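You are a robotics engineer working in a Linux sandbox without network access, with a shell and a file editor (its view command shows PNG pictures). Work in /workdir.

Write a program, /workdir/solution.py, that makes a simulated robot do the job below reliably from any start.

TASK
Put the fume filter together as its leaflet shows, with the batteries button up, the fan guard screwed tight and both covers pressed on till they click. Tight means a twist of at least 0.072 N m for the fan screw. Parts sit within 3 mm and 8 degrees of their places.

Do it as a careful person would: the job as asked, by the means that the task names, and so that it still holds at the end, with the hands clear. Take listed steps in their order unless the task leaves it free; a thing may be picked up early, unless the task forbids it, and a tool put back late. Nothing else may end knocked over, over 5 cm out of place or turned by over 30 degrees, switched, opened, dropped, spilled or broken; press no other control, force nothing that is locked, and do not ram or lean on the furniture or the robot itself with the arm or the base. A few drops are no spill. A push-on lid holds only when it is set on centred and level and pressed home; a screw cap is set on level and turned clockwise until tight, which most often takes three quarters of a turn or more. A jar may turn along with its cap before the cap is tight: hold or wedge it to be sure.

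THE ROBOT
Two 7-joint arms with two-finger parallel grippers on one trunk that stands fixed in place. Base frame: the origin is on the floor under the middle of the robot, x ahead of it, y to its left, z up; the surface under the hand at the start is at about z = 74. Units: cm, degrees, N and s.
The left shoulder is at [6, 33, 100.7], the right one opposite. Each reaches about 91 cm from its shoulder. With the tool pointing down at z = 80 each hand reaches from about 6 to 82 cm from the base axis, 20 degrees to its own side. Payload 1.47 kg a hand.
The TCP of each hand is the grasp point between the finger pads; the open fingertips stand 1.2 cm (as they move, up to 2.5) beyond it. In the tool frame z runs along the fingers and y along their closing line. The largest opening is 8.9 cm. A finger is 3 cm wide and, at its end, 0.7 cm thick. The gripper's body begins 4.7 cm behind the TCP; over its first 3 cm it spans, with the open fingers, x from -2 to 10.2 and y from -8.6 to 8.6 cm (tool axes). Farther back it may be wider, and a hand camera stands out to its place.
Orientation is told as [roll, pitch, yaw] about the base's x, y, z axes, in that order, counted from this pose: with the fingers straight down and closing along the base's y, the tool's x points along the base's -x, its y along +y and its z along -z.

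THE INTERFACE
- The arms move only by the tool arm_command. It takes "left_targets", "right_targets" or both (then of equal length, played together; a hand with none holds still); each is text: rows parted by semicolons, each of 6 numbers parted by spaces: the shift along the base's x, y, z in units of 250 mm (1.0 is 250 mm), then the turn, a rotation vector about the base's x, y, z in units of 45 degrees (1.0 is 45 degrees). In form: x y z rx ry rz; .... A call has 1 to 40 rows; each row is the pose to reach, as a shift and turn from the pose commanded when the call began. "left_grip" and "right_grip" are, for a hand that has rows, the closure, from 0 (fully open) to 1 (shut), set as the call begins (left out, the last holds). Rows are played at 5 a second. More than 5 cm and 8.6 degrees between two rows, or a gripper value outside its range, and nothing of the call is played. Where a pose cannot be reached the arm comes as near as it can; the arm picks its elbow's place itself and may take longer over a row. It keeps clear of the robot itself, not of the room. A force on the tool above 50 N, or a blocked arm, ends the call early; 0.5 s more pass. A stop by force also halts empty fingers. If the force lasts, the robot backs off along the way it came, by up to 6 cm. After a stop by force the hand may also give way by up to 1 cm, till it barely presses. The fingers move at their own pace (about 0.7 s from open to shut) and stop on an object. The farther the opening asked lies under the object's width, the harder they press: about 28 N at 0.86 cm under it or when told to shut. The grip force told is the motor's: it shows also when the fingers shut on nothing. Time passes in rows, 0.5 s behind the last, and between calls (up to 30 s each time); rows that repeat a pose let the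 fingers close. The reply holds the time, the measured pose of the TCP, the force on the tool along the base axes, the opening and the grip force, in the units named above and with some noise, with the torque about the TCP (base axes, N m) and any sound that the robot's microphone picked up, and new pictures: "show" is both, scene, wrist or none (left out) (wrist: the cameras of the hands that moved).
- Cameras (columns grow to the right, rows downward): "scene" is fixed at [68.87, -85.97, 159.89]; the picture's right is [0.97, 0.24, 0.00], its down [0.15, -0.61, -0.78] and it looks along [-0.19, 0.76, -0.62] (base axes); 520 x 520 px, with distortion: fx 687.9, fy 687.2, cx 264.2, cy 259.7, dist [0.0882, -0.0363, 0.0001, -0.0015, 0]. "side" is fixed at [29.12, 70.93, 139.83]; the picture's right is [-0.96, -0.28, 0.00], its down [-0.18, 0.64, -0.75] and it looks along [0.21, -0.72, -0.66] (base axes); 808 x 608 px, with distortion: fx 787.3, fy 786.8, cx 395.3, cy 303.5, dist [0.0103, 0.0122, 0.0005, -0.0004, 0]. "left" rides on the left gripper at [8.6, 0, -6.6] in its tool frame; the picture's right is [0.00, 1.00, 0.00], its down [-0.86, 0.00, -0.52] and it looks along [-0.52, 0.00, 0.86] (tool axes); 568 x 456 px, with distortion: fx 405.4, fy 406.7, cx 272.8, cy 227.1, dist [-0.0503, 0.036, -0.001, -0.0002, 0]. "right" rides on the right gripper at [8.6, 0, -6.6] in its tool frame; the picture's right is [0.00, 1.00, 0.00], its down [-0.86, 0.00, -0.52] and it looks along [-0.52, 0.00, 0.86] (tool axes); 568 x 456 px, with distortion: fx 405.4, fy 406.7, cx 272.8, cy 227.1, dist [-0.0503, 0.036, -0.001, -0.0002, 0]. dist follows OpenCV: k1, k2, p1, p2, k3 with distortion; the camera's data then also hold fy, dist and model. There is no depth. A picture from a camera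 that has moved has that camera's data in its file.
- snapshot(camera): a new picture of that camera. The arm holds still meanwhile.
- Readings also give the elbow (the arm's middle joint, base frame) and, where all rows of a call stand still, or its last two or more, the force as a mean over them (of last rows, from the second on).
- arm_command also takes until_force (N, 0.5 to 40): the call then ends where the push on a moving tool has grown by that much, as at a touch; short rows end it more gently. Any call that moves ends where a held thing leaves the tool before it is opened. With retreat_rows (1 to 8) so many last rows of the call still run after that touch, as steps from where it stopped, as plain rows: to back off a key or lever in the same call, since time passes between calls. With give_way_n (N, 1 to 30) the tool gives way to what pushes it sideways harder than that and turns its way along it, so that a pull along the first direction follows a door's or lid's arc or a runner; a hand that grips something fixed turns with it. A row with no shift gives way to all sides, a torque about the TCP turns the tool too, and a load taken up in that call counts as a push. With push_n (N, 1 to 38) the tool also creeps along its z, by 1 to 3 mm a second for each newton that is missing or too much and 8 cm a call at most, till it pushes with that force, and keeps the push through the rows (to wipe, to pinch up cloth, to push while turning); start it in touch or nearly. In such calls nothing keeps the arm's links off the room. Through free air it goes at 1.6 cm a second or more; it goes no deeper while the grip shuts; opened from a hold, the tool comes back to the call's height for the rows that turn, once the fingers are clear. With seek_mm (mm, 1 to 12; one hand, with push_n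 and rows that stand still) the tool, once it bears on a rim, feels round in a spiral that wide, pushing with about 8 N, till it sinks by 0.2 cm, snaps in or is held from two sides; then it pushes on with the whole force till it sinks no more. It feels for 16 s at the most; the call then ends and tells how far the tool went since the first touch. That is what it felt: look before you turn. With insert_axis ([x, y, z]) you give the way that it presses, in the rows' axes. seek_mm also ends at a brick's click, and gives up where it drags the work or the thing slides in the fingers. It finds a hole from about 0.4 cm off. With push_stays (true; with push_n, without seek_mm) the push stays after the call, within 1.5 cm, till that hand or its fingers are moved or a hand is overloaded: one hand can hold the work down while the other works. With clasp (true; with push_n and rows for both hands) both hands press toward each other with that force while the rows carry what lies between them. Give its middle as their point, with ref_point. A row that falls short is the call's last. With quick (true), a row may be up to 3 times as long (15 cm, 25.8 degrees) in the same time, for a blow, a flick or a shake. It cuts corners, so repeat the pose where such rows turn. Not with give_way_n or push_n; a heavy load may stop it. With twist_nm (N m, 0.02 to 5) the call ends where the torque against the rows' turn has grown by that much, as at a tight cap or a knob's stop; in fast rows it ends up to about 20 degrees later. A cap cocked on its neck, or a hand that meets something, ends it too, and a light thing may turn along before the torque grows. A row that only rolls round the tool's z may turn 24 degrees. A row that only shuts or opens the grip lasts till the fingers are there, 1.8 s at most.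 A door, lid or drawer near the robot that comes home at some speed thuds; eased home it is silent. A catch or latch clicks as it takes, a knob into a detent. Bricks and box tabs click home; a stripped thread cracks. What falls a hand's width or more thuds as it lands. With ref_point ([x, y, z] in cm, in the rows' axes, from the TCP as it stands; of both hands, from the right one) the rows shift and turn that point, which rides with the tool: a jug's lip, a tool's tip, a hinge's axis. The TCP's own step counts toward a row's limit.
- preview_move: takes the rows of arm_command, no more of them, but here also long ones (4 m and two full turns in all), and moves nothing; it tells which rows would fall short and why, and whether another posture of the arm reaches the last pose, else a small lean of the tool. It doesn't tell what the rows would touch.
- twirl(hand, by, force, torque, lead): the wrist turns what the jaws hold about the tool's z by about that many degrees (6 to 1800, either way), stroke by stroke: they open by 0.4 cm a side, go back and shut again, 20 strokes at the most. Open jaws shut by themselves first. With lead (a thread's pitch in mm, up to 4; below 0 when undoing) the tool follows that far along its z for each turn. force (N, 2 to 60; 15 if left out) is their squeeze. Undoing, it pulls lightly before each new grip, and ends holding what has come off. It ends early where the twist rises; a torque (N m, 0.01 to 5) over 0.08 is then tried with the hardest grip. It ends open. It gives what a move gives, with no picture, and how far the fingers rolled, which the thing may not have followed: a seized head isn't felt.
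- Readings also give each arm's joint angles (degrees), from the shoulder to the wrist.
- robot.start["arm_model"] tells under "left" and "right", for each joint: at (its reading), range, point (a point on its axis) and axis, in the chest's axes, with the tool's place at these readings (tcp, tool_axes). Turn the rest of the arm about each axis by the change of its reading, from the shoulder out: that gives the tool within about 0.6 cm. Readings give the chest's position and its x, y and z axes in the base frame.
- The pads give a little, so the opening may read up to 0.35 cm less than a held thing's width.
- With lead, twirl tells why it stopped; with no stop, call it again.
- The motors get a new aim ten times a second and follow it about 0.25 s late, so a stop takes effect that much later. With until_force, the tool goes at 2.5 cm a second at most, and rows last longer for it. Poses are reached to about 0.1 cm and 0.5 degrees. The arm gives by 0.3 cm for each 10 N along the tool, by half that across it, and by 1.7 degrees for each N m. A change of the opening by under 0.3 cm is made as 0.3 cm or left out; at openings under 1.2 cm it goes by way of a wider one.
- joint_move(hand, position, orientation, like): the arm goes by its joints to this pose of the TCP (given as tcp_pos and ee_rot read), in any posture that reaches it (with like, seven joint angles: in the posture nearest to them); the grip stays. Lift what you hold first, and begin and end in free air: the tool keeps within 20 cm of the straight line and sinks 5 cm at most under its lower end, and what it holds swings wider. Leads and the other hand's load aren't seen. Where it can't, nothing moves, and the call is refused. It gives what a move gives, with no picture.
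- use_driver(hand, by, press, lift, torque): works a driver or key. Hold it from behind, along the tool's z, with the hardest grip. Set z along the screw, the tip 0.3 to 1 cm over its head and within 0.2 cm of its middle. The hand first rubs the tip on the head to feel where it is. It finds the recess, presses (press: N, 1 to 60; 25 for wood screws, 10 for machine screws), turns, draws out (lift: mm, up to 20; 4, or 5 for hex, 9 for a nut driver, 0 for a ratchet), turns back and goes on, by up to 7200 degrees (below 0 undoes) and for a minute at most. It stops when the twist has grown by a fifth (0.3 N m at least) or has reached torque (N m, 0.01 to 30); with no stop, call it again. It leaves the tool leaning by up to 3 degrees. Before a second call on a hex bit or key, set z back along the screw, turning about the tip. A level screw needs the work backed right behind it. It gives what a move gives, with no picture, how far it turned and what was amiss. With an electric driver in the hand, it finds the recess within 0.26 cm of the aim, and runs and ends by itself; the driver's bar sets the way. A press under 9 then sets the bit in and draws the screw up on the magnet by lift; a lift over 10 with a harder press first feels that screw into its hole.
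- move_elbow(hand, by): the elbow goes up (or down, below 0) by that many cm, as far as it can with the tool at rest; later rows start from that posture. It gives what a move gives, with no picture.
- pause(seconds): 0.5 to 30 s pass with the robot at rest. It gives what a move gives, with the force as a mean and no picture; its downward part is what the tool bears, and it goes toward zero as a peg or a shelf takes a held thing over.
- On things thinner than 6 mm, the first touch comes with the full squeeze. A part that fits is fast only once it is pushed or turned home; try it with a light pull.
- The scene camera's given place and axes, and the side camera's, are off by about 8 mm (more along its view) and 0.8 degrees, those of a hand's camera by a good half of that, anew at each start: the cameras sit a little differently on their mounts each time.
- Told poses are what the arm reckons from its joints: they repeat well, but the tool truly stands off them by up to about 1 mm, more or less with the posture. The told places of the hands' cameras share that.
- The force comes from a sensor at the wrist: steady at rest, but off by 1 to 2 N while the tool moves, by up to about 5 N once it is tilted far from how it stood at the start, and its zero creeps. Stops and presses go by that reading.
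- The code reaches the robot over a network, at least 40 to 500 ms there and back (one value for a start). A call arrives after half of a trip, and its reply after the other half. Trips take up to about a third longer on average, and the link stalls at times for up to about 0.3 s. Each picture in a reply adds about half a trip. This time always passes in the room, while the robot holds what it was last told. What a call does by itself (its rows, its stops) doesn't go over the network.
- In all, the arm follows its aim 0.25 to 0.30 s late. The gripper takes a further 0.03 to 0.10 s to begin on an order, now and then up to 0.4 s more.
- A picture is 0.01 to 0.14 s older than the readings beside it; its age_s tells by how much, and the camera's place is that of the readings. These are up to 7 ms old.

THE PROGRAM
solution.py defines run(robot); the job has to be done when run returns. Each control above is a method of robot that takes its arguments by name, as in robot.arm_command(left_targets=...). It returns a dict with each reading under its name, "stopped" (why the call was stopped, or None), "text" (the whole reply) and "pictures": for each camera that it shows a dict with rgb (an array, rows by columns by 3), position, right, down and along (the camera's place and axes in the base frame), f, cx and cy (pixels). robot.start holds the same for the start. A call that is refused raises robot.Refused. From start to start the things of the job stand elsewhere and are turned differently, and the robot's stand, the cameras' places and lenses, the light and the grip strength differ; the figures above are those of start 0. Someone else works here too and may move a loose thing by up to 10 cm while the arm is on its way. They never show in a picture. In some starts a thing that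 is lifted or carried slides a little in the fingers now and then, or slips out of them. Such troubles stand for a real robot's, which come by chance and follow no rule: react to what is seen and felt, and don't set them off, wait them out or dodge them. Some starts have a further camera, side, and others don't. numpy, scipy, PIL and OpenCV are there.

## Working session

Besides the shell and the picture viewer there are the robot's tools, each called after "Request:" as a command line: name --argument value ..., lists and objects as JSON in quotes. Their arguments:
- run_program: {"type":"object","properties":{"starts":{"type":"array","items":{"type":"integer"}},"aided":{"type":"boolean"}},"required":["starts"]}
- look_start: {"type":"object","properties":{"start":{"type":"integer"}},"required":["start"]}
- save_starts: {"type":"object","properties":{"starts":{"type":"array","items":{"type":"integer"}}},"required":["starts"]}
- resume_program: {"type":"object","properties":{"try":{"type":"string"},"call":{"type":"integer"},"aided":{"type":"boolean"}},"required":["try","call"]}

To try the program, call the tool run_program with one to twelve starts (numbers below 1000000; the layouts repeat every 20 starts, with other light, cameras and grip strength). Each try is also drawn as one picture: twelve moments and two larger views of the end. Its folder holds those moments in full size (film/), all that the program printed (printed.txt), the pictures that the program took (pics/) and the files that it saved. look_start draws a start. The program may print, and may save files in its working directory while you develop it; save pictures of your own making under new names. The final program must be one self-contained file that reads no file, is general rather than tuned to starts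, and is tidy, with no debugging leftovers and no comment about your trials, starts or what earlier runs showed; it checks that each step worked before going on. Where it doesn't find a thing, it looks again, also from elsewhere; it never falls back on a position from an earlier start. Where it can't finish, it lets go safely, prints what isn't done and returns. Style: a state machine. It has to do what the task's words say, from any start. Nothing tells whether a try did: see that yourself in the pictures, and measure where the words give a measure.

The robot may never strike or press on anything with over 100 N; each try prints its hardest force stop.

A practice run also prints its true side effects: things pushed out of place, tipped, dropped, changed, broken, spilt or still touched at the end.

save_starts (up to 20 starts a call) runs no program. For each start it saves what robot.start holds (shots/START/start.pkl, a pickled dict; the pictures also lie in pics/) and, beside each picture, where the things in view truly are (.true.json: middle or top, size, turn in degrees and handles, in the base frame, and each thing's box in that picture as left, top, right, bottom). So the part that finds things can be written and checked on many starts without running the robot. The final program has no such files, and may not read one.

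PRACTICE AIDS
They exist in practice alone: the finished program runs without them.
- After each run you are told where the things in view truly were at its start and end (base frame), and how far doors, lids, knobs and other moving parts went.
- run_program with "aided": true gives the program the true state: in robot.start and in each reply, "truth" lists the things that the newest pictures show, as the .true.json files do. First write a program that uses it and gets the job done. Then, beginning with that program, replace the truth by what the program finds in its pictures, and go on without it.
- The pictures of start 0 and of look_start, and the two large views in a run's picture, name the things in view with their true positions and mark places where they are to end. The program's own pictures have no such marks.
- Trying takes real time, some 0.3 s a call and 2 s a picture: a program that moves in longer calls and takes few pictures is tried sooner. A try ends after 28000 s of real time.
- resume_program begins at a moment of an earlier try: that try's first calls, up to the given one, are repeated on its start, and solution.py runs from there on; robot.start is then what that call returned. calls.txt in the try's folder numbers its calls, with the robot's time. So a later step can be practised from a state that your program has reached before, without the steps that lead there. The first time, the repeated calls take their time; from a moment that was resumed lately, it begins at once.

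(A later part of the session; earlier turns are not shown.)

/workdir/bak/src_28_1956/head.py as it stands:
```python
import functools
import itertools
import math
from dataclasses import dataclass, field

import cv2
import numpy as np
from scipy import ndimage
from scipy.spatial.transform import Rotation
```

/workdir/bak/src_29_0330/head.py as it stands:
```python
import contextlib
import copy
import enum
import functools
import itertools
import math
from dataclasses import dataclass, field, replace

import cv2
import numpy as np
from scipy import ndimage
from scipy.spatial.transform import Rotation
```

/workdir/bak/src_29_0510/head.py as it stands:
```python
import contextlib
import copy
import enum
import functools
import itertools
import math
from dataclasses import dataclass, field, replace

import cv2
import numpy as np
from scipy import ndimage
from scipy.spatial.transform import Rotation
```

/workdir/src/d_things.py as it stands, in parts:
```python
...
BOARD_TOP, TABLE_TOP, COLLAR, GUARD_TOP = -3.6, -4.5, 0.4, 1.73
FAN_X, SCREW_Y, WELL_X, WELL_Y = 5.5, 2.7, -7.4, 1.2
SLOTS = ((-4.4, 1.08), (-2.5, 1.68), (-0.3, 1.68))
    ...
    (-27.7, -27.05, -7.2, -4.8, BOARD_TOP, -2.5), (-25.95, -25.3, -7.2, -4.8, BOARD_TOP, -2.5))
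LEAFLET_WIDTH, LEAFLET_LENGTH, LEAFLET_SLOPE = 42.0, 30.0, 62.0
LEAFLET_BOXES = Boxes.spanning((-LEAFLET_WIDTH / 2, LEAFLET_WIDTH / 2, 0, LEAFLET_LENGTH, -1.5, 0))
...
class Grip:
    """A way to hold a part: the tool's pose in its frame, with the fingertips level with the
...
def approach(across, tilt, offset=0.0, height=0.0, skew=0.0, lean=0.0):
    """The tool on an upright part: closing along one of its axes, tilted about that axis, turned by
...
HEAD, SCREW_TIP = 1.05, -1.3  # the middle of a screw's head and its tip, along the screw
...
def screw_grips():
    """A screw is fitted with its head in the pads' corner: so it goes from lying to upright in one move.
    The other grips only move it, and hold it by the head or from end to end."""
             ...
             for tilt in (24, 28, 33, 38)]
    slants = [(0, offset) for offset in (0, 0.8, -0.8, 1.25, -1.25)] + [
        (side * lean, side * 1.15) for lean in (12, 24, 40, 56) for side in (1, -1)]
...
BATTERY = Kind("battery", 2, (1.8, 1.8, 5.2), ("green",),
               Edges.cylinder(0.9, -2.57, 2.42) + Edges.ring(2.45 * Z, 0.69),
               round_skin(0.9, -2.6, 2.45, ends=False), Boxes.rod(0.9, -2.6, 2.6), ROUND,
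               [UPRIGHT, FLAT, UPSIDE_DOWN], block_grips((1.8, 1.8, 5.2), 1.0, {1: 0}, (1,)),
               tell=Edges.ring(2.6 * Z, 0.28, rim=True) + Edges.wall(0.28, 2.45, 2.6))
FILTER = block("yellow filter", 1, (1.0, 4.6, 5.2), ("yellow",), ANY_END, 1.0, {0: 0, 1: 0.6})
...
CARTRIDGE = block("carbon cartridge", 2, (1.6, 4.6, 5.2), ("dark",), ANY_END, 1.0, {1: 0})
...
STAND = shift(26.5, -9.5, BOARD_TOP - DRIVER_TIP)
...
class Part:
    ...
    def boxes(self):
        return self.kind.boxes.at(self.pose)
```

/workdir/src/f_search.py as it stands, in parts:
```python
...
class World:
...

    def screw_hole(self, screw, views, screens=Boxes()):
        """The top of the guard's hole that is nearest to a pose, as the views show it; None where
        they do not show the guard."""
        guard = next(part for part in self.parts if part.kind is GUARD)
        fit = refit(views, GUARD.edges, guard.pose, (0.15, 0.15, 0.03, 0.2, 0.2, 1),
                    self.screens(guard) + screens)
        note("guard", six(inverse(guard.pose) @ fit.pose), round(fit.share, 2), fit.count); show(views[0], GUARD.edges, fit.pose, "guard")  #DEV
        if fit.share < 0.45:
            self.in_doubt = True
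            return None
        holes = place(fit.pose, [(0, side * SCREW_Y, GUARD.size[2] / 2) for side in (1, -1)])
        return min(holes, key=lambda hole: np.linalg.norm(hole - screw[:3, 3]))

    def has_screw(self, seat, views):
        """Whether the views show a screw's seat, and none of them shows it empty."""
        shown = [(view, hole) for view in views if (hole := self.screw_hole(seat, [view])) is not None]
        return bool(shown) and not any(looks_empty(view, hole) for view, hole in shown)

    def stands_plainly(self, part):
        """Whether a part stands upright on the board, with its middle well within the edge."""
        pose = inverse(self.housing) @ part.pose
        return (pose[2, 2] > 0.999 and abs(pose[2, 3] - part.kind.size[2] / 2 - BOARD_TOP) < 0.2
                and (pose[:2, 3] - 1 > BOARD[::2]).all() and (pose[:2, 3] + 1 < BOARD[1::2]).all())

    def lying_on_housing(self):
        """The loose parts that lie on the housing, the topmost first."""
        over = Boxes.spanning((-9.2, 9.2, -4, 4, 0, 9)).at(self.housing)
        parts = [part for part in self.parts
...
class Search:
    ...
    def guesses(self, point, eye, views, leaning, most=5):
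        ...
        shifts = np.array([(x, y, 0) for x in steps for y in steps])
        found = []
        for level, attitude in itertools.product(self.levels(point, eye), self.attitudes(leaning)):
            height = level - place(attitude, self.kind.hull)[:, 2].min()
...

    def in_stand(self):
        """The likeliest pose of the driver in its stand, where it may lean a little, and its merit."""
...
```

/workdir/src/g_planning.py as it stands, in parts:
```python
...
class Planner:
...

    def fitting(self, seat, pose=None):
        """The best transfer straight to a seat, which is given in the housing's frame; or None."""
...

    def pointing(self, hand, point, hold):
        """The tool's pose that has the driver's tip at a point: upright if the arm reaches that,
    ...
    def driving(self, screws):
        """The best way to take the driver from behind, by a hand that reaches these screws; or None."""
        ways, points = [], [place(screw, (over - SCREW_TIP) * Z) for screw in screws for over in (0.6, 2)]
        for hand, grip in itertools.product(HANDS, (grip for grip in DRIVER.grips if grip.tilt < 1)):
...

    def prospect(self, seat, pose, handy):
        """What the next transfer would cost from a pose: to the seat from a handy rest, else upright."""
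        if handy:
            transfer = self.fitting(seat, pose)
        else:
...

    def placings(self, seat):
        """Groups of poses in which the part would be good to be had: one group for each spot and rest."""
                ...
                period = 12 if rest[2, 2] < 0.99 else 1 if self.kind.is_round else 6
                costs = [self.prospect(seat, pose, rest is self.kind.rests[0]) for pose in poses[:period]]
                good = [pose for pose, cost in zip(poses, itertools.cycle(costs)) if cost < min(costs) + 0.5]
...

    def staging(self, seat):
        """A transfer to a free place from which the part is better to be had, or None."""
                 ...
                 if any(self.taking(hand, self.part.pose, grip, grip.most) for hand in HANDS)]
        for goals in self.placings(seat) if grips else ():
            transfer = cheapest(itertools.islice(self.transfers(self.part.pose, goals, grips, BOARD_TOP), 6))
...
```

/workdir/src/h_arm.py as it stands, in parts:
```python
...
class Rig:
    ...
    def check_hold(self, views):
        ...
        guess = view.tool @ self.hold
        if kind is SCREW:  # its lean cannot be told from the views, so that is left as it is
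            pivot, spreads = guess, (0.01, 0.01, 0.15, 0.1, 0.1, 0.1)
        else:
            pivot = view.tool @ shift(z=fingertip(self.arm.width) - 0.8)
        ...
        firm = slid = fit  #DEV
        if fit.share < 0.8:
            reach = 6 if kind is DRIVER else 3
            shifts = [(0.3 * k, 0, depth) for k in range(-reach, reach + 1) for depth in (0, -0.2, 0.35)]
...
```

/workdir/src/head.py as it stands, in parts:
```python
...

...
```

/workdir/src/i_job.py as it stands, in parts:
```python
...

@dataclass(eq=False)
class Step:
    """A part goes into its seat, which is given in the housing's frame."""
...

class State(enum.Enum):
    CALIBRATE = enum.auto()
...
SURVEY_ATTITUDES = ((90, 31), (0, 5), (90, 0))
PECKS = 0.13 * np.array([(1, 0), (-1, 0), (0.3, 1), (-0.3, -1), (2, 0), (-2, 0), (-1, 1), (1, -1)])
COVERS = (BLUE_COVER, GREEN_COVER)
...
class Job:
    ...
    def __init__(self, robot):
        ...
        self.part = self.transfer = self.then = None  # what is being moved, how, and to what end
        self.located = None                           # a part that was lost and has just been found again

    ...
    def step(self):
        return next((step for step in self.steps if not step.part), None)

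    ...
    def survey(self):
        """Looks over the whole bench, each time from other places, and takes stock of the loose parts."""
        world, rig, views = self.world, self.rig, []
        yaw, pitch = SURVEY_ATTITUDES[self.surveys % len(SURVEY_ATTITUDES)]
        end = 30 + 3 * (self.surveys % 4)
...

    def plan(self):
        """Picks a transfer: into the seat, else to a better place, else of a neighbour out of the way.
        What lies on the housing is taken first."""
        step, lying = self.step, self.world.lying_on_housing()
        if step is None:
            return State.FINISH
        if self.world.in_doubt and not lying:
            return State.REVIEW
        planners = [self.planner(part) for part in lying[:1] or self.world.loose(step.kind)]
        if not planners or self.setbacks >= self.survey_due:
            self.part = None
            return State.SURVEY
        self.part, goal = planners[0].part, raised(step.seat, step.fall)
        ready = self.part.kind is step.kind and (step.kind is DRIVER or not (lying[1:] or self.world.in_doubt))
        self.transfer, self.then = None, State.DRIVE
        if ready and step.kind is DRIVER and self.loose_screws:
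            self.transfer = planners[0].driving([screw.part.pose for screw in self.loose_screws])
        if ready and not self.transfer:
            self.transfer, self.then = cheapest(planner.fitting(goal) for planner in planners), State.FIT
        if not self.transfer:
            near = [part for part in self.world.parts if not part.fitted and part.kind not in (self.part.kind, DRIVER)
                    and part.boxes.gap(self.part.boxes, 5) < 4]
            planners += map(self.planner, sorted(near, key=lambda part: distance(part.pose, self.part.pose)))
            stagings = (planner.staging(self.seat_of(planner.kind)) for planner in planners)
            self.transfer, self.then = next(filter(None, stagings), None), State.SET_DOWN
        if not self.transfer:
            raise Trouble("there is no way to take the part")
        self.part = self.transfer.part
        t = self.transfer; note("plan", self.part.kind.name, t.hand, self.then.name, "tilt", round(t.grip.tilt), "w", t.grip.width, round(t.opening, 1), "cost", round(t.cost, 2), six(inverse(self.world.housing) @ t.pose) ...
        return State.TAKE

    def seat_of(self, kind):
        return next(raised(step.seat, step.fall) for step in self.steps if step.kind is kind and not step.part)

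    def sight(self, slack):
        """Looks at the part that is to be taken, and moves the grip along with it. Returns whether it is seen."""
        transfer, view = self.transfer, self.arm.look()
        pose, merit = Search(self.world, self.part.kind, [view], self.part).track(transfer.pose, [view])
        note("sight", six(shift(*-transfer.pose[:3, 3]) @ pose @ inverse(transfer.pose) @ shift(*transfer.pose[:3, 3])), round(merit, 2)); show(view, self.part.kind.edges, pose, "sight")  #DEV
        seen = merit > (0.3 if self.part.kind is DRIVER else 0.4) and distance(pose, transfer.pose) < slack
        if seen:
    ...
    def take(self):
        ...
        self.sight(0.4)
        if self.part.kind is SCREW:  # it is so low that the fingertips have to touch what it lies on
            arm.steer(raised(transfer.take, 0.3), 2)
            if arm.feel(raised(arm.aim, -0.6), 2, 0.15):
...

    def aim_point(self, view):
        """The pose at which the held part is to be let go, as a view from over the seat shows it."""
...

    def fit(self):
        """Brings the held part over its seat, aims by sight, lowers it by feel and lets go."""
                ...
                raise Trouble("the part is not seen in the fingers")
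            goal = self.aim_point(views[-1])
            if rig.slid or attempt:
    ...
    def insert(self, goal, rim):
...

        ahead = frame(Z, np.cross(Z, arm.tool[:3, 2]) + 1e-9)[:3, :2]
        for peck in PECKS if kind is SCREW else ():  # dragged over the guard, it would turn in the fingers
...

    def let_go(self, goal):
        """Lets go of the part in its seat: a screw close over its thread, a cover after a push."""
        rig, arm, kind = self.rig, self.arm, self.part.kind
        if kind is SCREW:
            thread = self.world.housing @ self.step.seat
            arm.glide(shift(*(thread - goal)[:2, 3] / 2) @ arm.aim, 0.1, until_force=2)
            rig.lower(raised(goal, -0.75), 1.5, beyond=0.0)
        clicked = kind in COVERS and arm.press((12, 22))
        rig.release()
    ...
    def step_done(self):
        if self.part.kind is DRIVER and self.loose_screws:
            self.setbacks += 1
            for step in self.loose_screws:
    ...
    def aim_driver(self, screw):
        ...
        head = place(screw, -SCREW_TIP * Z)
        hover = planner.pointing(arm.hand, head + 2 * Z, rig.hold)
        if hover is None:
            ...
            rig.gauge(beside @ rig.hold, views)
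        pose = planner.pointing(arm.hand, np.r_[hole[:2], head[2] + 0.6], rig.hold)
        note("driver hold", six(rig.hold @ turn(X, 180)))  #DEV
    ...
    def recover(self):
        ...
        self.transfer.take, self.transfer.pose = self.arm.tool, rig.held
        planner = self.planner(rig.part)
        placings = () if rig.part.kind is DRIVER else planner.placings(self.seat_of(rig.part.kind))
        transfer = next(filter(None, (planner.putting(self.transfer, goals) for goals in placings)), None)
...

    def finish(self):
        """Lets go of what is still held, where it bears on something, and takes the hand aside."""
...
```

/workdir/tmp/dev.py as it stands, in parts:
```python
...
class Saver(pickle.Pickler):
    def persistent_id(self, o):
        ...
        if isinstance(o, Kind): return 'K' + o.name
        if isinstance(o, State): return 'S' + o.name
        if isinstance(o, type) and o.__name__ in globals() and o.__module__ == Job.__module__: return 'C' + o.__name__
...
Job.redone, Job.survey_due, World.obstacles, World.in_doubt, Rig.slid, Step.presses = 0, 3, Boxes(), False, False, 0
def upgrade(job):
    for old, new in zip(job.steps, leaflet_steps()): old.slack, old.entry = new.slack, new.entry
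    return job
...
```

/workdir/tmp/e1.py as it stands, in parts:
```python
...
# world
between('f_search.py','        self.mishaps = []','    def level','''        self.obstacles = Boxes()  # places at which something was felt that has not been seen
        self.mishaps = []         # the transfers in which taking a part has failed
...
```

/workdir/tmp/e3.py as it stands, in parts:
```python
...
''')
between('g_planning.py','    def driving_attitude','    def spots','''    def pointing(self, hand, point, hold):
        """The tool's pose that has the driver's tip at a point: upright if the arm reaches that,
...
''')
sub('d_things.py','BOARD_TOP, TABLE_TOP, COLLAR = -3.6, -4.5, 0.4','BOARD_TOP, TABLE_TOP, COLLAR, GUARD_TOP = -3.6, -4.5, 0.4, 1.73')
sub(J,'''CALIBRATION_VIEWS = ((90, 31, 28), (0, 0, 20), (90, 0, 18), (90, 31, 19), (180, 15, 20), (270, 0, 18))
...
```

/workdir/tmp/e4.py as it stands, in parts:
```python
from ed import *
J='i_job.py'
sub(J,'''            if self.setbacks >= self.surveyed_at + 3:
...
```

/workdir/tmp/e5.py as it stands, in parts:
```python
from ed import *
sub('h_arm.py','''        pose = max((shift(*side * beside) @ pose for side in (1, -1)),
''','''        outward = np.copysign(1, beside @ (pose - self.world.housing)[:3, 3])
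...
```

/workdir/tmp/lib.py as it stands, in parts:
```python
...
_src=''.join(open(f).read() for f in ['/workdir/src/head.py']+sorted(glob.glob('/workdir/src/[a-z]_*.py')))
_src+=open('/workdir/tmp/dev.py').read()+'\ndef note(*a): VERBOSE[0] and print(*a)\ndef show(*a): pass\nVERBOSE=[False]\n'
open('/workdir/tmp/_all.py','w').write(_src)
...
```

```bash
cd /workdir; cp -r src bak/src_29_0900; cd tmp; cat > ed1.py <<'EOF'
from ed import *
# things
sub('d_things.py','''LEAFLET_WIDTH, LEAFLET_LENGTH''','''RACK = shift(16.5, -8.5, -2.3)  # the top of the block in whose holes a screw stands upright
RACK_HOLES = np.array([(-1.7, 0, 0), (1.7, 0, 0)])
RACK_EDGES = sum((Edges.ring(hole, 0.295, 1) for hole in RACK_HOLES), Edges.rectangle(np.zeros(3), 5.8, 2.4))
LEAFLET_WIDTH, LEAFLET_LENGTH''')
between('d_things.py','''    """A screw is fitted with its head in the pads' corner''','''    slants = [''','''    """With its head in the pads' corner, a screw goes in one move from lying to upright in the rack;
    from there it is fitted by its head from above. The other grips only move it."""
    grips = [Grip(approach(Y, tilt, -1.17, HEAD), 0.9, 0.15, 0.3, abs(tilt - 30) / 20, True)
             for tilt in (24, 28, 33, 38)]
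    grips += [Grip(approach(Y, 0, 0, HEAD), 0.9, 0.2, 0.27, 0, True)]
''')
sub('d_things.py','''        return self.kind.boxes.at(self.pose)
''','''        return self.kind.boxes.at(self.pose)


@dataclass(eq=False)
class Step:
    """A part goes into its seat, which is given in the housing's frame."""
    kind: Kind
    seat: np.ndarray
    entry: float                  # how far over its seat the part meets the rim
    slack: float                  # how far over the place of letting go it counts as inside
    fall: float = 0.0             # how far over its seat it is let go
    floor: float = COLLAR + 0.05  # the height that the fingers stay over
    part: Part = None             # the part, once it is in the seat
    tight: bool = False           # of a screw
    presses: int = 0              # how often the part was pressed on from above


def leaflet_steps():
    blocks = [(BATTERY, WELL_X, side * WELL_Y) for side in (1, -1)]
    blocks += [(kind, x, 0) for kind, (x, _) in zip((FILTER, CARTRIDGE, CARTRIDGE), SLOTS)]
    return ([Step(kind, shift(x, y, -0.6), 3.6, 2.8) for kind, x, y in blocks]
            + [Step(FAN, shift(FAN_X, 0, 0.7), 0.4, 0.17), Step(GUARD, shift(FAN_X, 0, 1.28), 0.57, 0.17)]
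            + [Step(SCREW, shift(FAN_X, side * SCREW_Y, 1.2), GUARD_TOP + 0.1, 0.3) for side in (1, -1)]
            + [Step(DRIVER, STAND, 3.0, 1.0), Step(BLUE_COVER, shift(-2.1, 0, 1.2), 2.0, 0.22),
               Step(GREEN_COVER, shift(WELL_X, 0, 1.2), 1.85, 0.22)])


RACK_STEPS = [Step(SCREW, RACK @ shift(*hole), 1.3, 0.3, 0.55, BOARD_TOP) for hole in RACK_HOLES]
''')
between('i_job.py','@dataclass(eq=False)\nclass Step','class State','')
# planner
between('g_planning.py','    def fitting(self','    def pointing','''    def fitting(self, step, pose=None):
        """The best transfer straight to a step's seat, or None."""
        goal = self.world.housing @ raised(step.seat, step.fall)
        goals = [goal @ spin for spin in self.kind.turns if spin[2, 2] > 0]
        return cheapest(self.transfers(self.part.pose if pose is None else pose, goals,
                                       [grip for grip in self.kind.grips if grip.fits], step.floor))

''')
sub('g_planning.py','def prospect(self, seat, pose, handy)','def prospect(self, step, pose, handy)')
sub('g_planning.py','self.fitting(seat, pose)','self.fitting(step, pose)')
sub('g_planning.py','def placings(self, seat)','def placings(self, step)')
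sub('g_planning.py','self.prospect(seat, pose','self.prospect(step, pose')
sub('g_planning.py','def staging(self, seat)','def staging(self, step)')
sub('g_planning.py','self.placings(seat)','self.placings(step)')
sub('g_planning.py','for over in (0.6, 2)]','for over in (0.7, 2.1)]')
EOF
python3 ed1.py; for r in 035_start32 035_start38 035_start37; do grep -n "^== PLAN.* screw " ../runs/$r/log.txt; done; cat dls.py | head -30; ls world_*.pkl | wc -l
```

```text
410:== PLAN @275 screw setbacks=0 cpu=56 wall=553
453:== PLAN @301 screw setbacks=0 cpu=59 wall=619
496:== PLAN @334 screw setbacks=0.5 cpu=64 wall=684
422:== PLAN @290 screw setbacks=0 cpu=62 wall=633
466:== PLAN @324 screw setbacks=0.5 cpu=70 wall=713
510:== PLAN @351 screw setbacks=0 cpu=73 wall=785
534:== PLAN @368 screw setbacks=1 cpu=76 wall=815
541:== PLAN @371 screw setbacks=1.5 cpu=77 wall=823
587:== PLAN @407 screw setbacks=2.0 cpu=83 wall=913
470:== PLAN @326 screw setbacks=0 cpu=69 wall=793
521:== PLAN @359 screw setbacks=0 cpu=71 wall=902
530:== PLAN @364 screw setbacks=0.5 cpu=72 wall=912
647:== PLAN @462 screw setbacks=1.5 cpu=226 wall=1325
680:== PLAN @484 screw setbacks=2.5 cpu=241 wall=1401
from lib import *
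import re
LIM=np.array([[-176,176],[-115,118],[-176,176],[12,172],[-176,176],[5,175],[-176,176]])
def err(h,q,T):
    P=forward(h,q)[0]; return np.r_[(T[:3,3]-P[:3,3])/100,np.radians(rotation_vector(T@inverse(P)))]
def jac(h,q):
    P=forward(h,q)[0]; J=[]
    for i in range(7):
        d=q.copy(); d[i]+=.01; Q=forward(h,d)[0]
        J.append(np.r_[(Q[:3,3]-P[:3,3])/100,np.radians(rotation_vector(Q@inverse(P)))]/np.radians(.01))
    return np.array(J).T
def track(h,q,poses,W=np.ones(7)):
    q=np.array(q,float); out=[]; last=forward(h,q)[0]
    for T in poses:
        for S in straight(last,T,2):
            for _ in range(2):
                J=jac(h,q)*W; q=q+np.degrees(W*(J.T@np.linalg.solve(J@J.T+1e-5*np.eye(6),err(h,q,S))))
        last=T; out.append(q.copy())
    return np.array(out)
def told(p,r):
    P=shift(*p); P[:3,:3]=Rotation.from_euler('xyz',r,degrees=True).as_matrix(); return P@DOWN
if __name__=='__main__':
    from rp import Run
    R=Run('023_start33'); job=R.job(94); w=job.world; prev=None
    for l in R.lines:
        m=re.match(r'  #(\d+) t=\S+ r (\w+) n=(\d+) (\{.*?\}) p=(\[.*?\]) r=(\[.*?\]) .* j=(\[.*?\])',l)
        if not m: continue
        n=int(m.group(1)); T=told(eval(m.group(5)),eval(m.group(6))); q=np.array(eval(m.group(7)),float)
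        if prev and m.group(2)=='arm_comma' and int(m.group(3))>=5 and n<104:
            legs=Space(w,'right').route(prev[0],T,OPEN) or [straight(prev[0],T,10)]
18
```

```bash
cd /workdir/tmp; cat > ed2.py <<'EOF'
from ed import *
between('f_search.py','    def screw_hole(','    def has_screw','''    def screw_hole(self, screw, views, screens=Boxes()):
        """The top of the guard's hole that is nearest to a pose, as the views show it; None where
        they do not show the guard."""
        guard = next(part for part in self.parts if part.kind is GUARD)
        fit = refit(views, GUARD.edges, guard.pose, (0.15, 0.15, 0.03, 0.2, 0.2, 1),
                    self.screens(guard) + screens)
        note("guard", six(inverse(guard.pose) @ fit.pose), round(fit.share, 2), fit.count); show(views[0], GUARD.edges, fit.pose, "guard")  #DEV
        if fit.share < 0.45:
            self.in_doubt = True
            return None
        holes = place(fit.pose, [(0, side * SCREW_Y, GUARD.size[2] / 2) for side in (1, -1)])
        return min(holes, key=lambda hole: np.linalg.norm(hole - screw[:3, 3]))

    def rack_shift(self, views, screens=Boxes()):
        """How the rack lies off its known place, as the views show it."""
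        rack = self.housing @ RACK
        fit = fit_pose(views, RACK_EDGES, rack, (0.2, 0.2, 0.01, 0.01, 0.01, 0.5), NEAR, self.screens() + screens)
        note("rack", six(inverse(rack) @ fit.pose), round(fit.share, 2), fit.count); show(views[0], RACK_EDGES, fit.pose, "rack")  #DEV
        return fit.pose @ inverse(rack) if fit.share > 0.45 else np.eye(4)

    def free_racks(self, without=None):
        """The steps into those holes of the rack that no part takes up or covers, the roomiest first."""
        parts = sum((part.boxes for part in self.parts if part is not without), Boxes())
        rooms = {step: SCREW.boxes.at(self.housing @ step.seat).gap(parts, 9.0) for step in RACK_STEPS}
        return sorted((step for step in RACK_STEPS if rooms[step] > 0.3), key=rooms.get, reverse=True)

''')
sub('f_search.py','''        found = []
        for point, eye in self.seeds(''','''        found = [self.in_rack()] if self.kind is SCREW else []
        for point, eye in self.seeds(''')
sub('f_search.py','''    def in_stand(self):''','''    def in_rack(self):
        """The likeliest pose of a screw that stands in the rack and its merit, or None."""
        seats = [self.world.housing @ step.seat for step in self.world.free_racks(self.without)]
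        found = [self.track(seat, views) for seat in seats if (views := self.best_views(place(seat, HEAD * Z)))]
        note("in rack?", [(six(inverse(self.world.housing) @ pose)[:3], round(merit, 2)) for pose, merit in found])  #DEV
        return likeliest(found)

    def in_stand(self):''')
sub('h_arm.py','''        if fit.share < 0.8:
''','''        if fit.share < 0.8 and kind is not SCREW:
''')
J='i_job.py'
sub(J,'PECKS = 0.13 * np.array([(1, 0), (-1, 0), (0.3, 1), (-0.3, -1), (2, 0), (-2, 0), (-1, 1), (1, -1)])',
      'PECKS = 0.13 * np.array([(-1, 0), (1, 0), (-0.3, -1), (0.3, 1), (-2, 0), (2, 0), (-1, 1), (1, -1)])')
sub(J,'''        self.located = None  ''','''        self.detour = None                            # the step that stands a screw in the rack
        self.located = None  ''')
sub(J,'return next((step for step in self.steps if not step.part), None)','return self.detour or next((step for step in self.steps if not step.part), None)')
sub(J,'''        world, rig, views = self.world, self.rig, []
''','''        world, rig, views, self.detour = self.world, self.rig, [], None
''')
sub(J,'''        if kind is SCREW:
            seated = self.world.has_screw(seat, views)
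''','''        if step in RACK_STEPS:
            seat, merit = search.in_rack() or (seat, 0.0)
            seated = merit > 0.0
        elif kind is SCREW:
            seated = self.world.has_screw(seat, views)
''')
between(J,'    def plan(self):','    def sight(','''    def plan(self):
        """Picks a transfer: into the seat, else to a better place, else of a neighbour out of the way.
        What lies on the housing is taken first."""
        self.detour = None
        step, lying = self.step, self.world.lying_on_housing()
        if step is None:
            return State.FINISH
        if self.world.in_doubt and not lying:
            return State.REVIEW
        planners = [self.planner(part) for part in lying[:1] or self.world.loose(step.kind)]
        if not planners or self.setbacks >= self.survey_due:
            self.part = None
            return State.SURVEY
        self.part, self.transfer = planners[0].part, None
        if self.part.kind is step.kind and (step.kind is DRIVER or not (lying[1:] or self.world.in_doubt)):
            self.plan_step(planners)
        if not self.transfer:
            self.plan_staging(planners)
        if not self.transfer:
            raise Trouble("there is no way to take the part")
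        self.part = self.transfer.part
        t = self.transfer; note("plan", self.part.kind.name, t.hand, self.then.name, "rack" * bool(self.detour), "tilt", round(t.grip.tilt), "w", t.grip.width, round(t.opening, 1), "cost", round(t.cost, 2), six(inverse(self.world.housing) @ t.pose), six(t.goal))  #DEV
        return State.TAKE

    def plan_step(self, planners):
        """Looks for a transfer that does the step, or else stands its screw in the rack."""
        step = self.step
        if step.kind is DRIVER and self.loose_screws:
            self.transfer, self.then = planners[0].driving([s.part.pose for s in self.loose_screws]), State.DRIVE
        for target in [step] + (self.world.free_racks() if step.kind is SCREW else []):
            if not self.transfer:
                self.transfer, self.then = cheapest(planner.fitting(target) for planner in planners), State.FIT
                self.detour = target if self.transfer and target is not step else None

    def plan_staging(self, planners):
        """Looks for a transfer to a free place: of the part, or else of one that may be in the way."""
        world, kind = self.world, self.part.kind
        needed = self.part.boxes + (SCREW.boxes.at(world.housing @ RACK).grown(2) if kind is SCREW else Boxes())
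        gaps = {part: part.boxes.gap(needed, 5) for part in world.parts
                if not part.fitted and part.kind not in (kind, DRIVER)}
        planners = planners + [self.planner(part) for part in sorted(gaps, key=gaps.get) if gaps[part] < 4]
        stagings = (planner.staging(self.next_step(planner.part)) for planner in planners)
        self.transfer, self.then = next(filter(None, stagings), None), State.SET_DOWN

    def next_step(self, part):
        """The step that a loose part is to do next."""
        if part.kind is SCREW:
            return (self.world.free_racks(part) or RACK_STEPS)[0]
        return next(step for step in self.steps if step.kind is part.kind and not step.part)

''')
sub(J,'''        if self.part.kind is SCREW:  # it is so low that the fingertips have to touch what it lies on
''','''        if self.part.kind is SCREW and transfer.grip.tilt > 1:  # so low that the fingertips touch what it lies on
''')
between(J,'    def aim_point(','    def fit(self)','''    def aim_point(self, views):
        """The pose at which the held part is to be let go, as views from over the seat show it."""
        world, step, load = self.world, self.step, self.rig.load.at(views[-1].tool).grown(0.1)
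        if step in RACK_STEPS:
            return world.rack_shift(views[-1:], load) @ world.housing @ self.transfer.goal
        if step.kind is not DRIVER:
            world.follow(views[-1:], self.part, load)
        goal = world.housing @ self.transfer.goal
        if step.kind is SCREW:
            hole = world.screw_hole(goal, views[-1:], load)
            if hole is None:
                raise Trouble("the guard is not seen in its seat")
            goal = placed_at(goal, hole - (step.entry + SCREW_TIP) * Z)
        return goal

''')
sub(J,'goal = self.aim_point(views[-1])','goal = self.aim_point(views)')
sub(J,'ahead = frame(Z, np.cross(Z, arm.tool[:3, 2]) + 1e-9)[:3, :2]','ahead = frame(Z, arm.tool[:3, 1])[:3, :2]')
between(J,'    def let_go(','        clicked =','''    def let_go(self, goal):
        """Lets go of the part in its seat: a screw once it bears on its thread, a cover after a push."""
        rig, arm, kind = self.rig, self.arm, self.part.kind
        if kind is SCREW:
            rig.lower(goal, 1.5)
''')
sub(J,'''        if self.part.kind is DRIVER and self.loose_screws:
''','''        if self.detour:
            self.setbacks += 0.5
        elif self.part.kind is DRIVER and self.loose_screws:
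''')
sub(J,'head + 2 * Z','head + 2.1 * Z'); sub(J,'head[2] + 0.6','head[2] + 0.7')
between(J,'''        planner = self.planner(rig.part)
''','    def finish','''        planner, step = self.planner(rig.part), self.next_step(rig.part)
        if step in RACK_STEPS and self.then is State.FIT and not self.detour:  # it goes back where it stood
            self.detour, self.transfer.goal = step, placed_at(self.transfer.goal, step.seat[:3, 3] + step.fall * Z)
            return State.FIT
        placings = () if rig.part.kind is DRIVER else planner.placings(step)
        transfer = next(filter(None, (planner.putting(self.transfer, goals) for goals in placings)), None)
        if transfer:
            self.transfer, self.then, self.detour = transfer, State.SET_DOWN, None
        return self.then

''')
EOF
python3 ed2.py
python3 - <<'EOF'
p='/workdir/tmp/dev.py'; s=open(p).read()
s=s.replace("old.slack, old.entry = new.slack, new.entry","old.slack, old.entry, old.seat, old.fall = new.slack, new.entry, new.seat, new.fall")
s=s.replace("def upgrade(job):","Job.detour = None\ndef upgrade(job):")
s=s.replace("        if isinstance(o, State):","        if any(o is r for r in RACK_STEPS): return 'R%d' % RACK_STEPS.index(o)\n        if isinstance(o, State):")
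s=s.replace("{'K':","{'R': lambda n: RACK_STEPS[int(n)], 'K':")
open(p,'w').write(s)
EOF
cat > t_rack.py <<'EOF'
from dls import *
import time
from multiprocessing import Pool
def one(st):
    w=world_of(st,np.random.default_rng(st+int(os.environ.get('S',0))*100)); w.parts.append(Part(DRIVER,w.housing@STAND@turn(Z,10)))
    steps=leaflet_steps()
    for s in steps[:7]:
        p=w.loose(s.kind)[0]; p.fitted=True; p.pose=w.housing@s.seat
    tools={h:placed_at(facing(h,60),(28,SIDE[h]*50,105)) for h in HANDS}; out=[]; t0=time.time()
    for step in steps[7:9]:
        if not w.loose(SCREW): continue
        p=w.loose(SCREW)[0]; s=''
        for k in range(4):
            pl=Planner(w,p,tools); t=None
            for target in [step]+w.free_racks():
                t=pl.fitting(target)
                if t: break
            tag='S' if t and target is step else f'K{RACK_STEPS.index(target)}' if t else 'd'
            t=t or pl.staging((w.free_racks(p) or RACK_STEPS)[0])
            if not t: s+='FAIL'; break
            sp=pl.spaces[t.hand]; put=w.housing@t.goal@inverse(t.hold)
            r1=sp.route(tools[t.hand],pl.hover(t.take,t.opening),t.opening); r2=sp.route(raised(t.take,3),raised(put,5),t.grip.width,SCREW.boxes.at(t.hold))
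            yaw=Rotation.from_matrix((put@inverse(DOWN))[:3,:3]).as_euler('xyz',degrees=True)[2]
            s+=f' {tag}{t.hand[0]}({t.grip.tilt:.0f},{yaw:.0f},{t.cost:.1f})'+('' if r1 else '!1')+('' if r2 else '!2')
            p.pose=put@t.hold if tag=='d' else w.housing@target.seat; tools[t.hand]=raised(put,5)
            if tag=='S': break
        p.fitted=True; p.pose=w.housing@step.seat
        out.append(s)
    return f"{st} x={w.housing[0,3]:.0f} y={w.housing[1,3]:.0f} {' |'.join(out)} {time.time()-t0:.0f}s"
with Pool(2,maxtasksperchild=1) as p:
    for l in p.imap(one,list(map(int,sys.argv[1:])) or range(20)): print(l,flush=True)
EOF
OMP_NUM_THREADS=1 timeout 560 python3 t_rack.py
```

```text
0 x=56 y=8  dr(84,-90,1.8) K0r(28,-90,1.0) Sl(0,60,1.2) | dl(84,91,5.0) K0l(28,180,1.1) Sr(0,-90,1.3) 12s
1 x=62 y=2  K1l(33,-0,1.9) Sr(0,-60,1.2) | dr(84,-90,2.5) K0r(28,-90,1.0) Sr(0,-90,1.3) 7s
2 x=62 y=2  K0l(28,-0,1.3) Sr(0,-60,1.2) | K0l(28,0,1.1) Sr(0,-60,1.2) 3s
3 x=56 y=-2  dr(84,-90,1.9) K0r(28,-90,1.0) Sl(0,60,1.2) | K0l(33,-0,1.3) Sr(0,-90,1.3) 7s
4 x=62 y=8  dr(84,-90,1.5) K0r(28,-90,1.0) Sl(0,60,1.2) | K0r(28,-90,1.7) Sl(0,60,1.2) 7s
5 x=62 y=2  dl(84,0,6.5) K0r(33,-90,1.3) Sl(0,0,1.3) | K0r(28,-90,1.1) Sl(0,0,1.2) 6s
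6 x=62 y=2  K0l(28,0,1.2) Sr(0,-60,1.2) | K0l(33,0,2.1) Sr(0,-60,1.2) 3s
7 x=56 y=-8  K1r(33,180,2.3) Sr(0,180,1.4) | dr(84,180,1.9) K0l(28,0,1.2) Sr(0,180,1.2) 7s
8 x=52 y=-2  K0r(38,-90,1.8) Sl(0,60,1.2) | dr(84,-90,2.1) K0r(38,-90,1.6) Sl(0,60,1.2) 5s
9 x=52 y=8  K1r(28,180,1.4) Sl(0,60,1.2) | K0r(38,180,1.8) Sl(0,60,1.2) 2s
10 x=56 y=-8  dl(84,120,2.0) K0r(28,-90,1.2) Sl(0,120,1.2) | dr(84,-90,1.6) K0r(28,-90,1.0) Sl(0,120,1.2) 11s
11 x=66 y=8  K0l(38,0,2.5) Sl(0,15,1.3) | K0l(28,0,2.7) Sr(0,-60,1.2) 2s
12 x=52 y=-2  dr(84,-90,2.2) K0r(33,-90,1.2) Sl(0,60,1.2) | K0r(33,-90,2.1) Sl(0,60,1.2) 6s
13 x=56 y=8  dr(84,-90,1.4) K0r(28,-90,1.0) Sl(0,60,1.2) | dl(84,-90,1.7) K0l(28,-90,1.0) Sr(0,-90,1.3) 10s
14 x=62 y=8  dr(84,-90,2.8) K0r(28,-90,1.0) Sl(0,60,1.2) | dl(84,89,5.3) K0l(28,-90,1.1) Sl(0,-90,1.3) 9s
15 x=62 y=2  dl(108,-120,4.8) K0l(28,-90,1.0) Sr(0,-60,1.2) | dl(72,-120,5.0) K0l(28,-90,1.0) Sr(0,-60,1.2) 9s
16 x=46 y=-2  K0r(28,-90,1.2) Sl(0,60,1.2) | K0r(24,-90,2.0) Sl(0,60,1.2) 3s
17 x=52 y=2  dr(84,90,1.6) K0l(33,-0,1.3) Sr(0,90,1.3) | dl(84,-90,1.9) K0l(28,-180,1.2) Sr(0,90,1.3) 9s
18 x=62 y=2  dl(84,120,1.6) K0r(33,-90,1.5) Sl(0,120,1.2) | K0r(28,-90,1.7) Sl(0,120,1.2) 6s
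19 x=62 y=2  K0l(28,0,2.0) Sr(0,-60,1.2) | dr(96,-90,3.1) K0r(33,-90,1.2) Sl(0,0,1.3) 6s
```

```bash
cd /workdir; python3 tmp/build.py dev 035_start32 275
```

```text
2654 lines
```

Request:
resume_program --try "035_start32" --call 275 --aided true

```text
start 32: the program ran to its end; ended at 2622 s after 758 calls; force stops 0; side effects: none; picture: runs/042_start32/film.png
truly, at the start (base frame, cm): green battery middle [45.9, 11.2, 77.5], turned 175.0 degrees; green battery middle [31.0, 8.1, 77.5], turned 109.0 degrees; yellow dust filter middle [45.5, 24.0, 77.5], turned -90.0 degrees; carbon cartridge middle [38.3, -8.8, 77.5], turned -176.0 degrees; carbon cartridge middle [41.7, 15.4, 77.5], turned 21.0 degrees; filter fan middle [59.7, -17.3, 75.6], turned -105.0 degrees; fan guard middle [60.5, -32.2, 75.3], turned 172.0 degrees; fan screw middle [63.1, -11.4, 74.8], turned -12.0 degrees; fan screw middle [31.5, -8.3, 75.2], turned -179.0 degrees; green battery cover middle [56.0, 19.6, 76.1], turned 30.0 degrees; blue cartridge cover middle [30.1, -2.0, 76.1], turned -124.0 degrees; stubby screwdriver middle [42.0, -28.7, 79.7], turned 95.0 degrees; fume filter housing middle [51.5, -2.5, 76.9], turned -90.0 degrees; fume filter parts board middle [46.0, -2.5, 75.9], turned -90.0 degrees; folded teal t-shirt middle [47.6, 49.1, 76.9], turned -89.0 degrees; fume filter leaflet middle [75.0, -2.5, 87.3], turned -90.0 degrees
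truly, at the end (base frame, cm): green battery middle [50.2, 4.9, 77.9], turned -124.0 degrees; green battery middle [52.7, 4.9, 77.9], turned 112.0 degrees; yellow dust filter middle [51.4, 1.8, 77.9], turned -90.0 degrees; carbon cartridge middle [51.4, -2.2, 77.9], turned -90.0 degrees; carbon cartridge middle [51.4, -0.1, 77.9], turned 90.0 degrees; filter fan middle [51.4, -8.0, 79.2], turned -90.0 degrees; fan guard middle [51.4, -8.0, 79.8], turned 90.0 degrees; fan screw middle [54.2, -8.0, 79.4], turned 173.0 degrees; fan screw middle [48.8, -8.0, 79.4], turned 167.0 degrees; green battery cover middle [56.0, 19.6, 76.1], turned 30.0 degrees; blue cartridge cover middle [30.1, -2.0, 76.1], turned -124.0 degrees; folded teal t-shirt middle [47.6, 49.1, 76.9], turned -89.0 degrees; stubby screwdriver middle [41.0, -28.8, 78.9], turned -177.0 degrees; folded teal t-shirt middle [49.3, 49.6, 74.9], turned -91.0 degrees
take, screw: the fingers missed the part
check, screwdriver: the part is not seen in its seat
survey, screwdriver: the part is not found
survey, screwdriver: the part is not found
survey, screwdriver: the part is not found
survey, screwdriver: the part is not found
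survey, screwdriver: the part is not found
survey, screwdriver: the part is not found
Not done: screwdriver, blue cover, green cover
```

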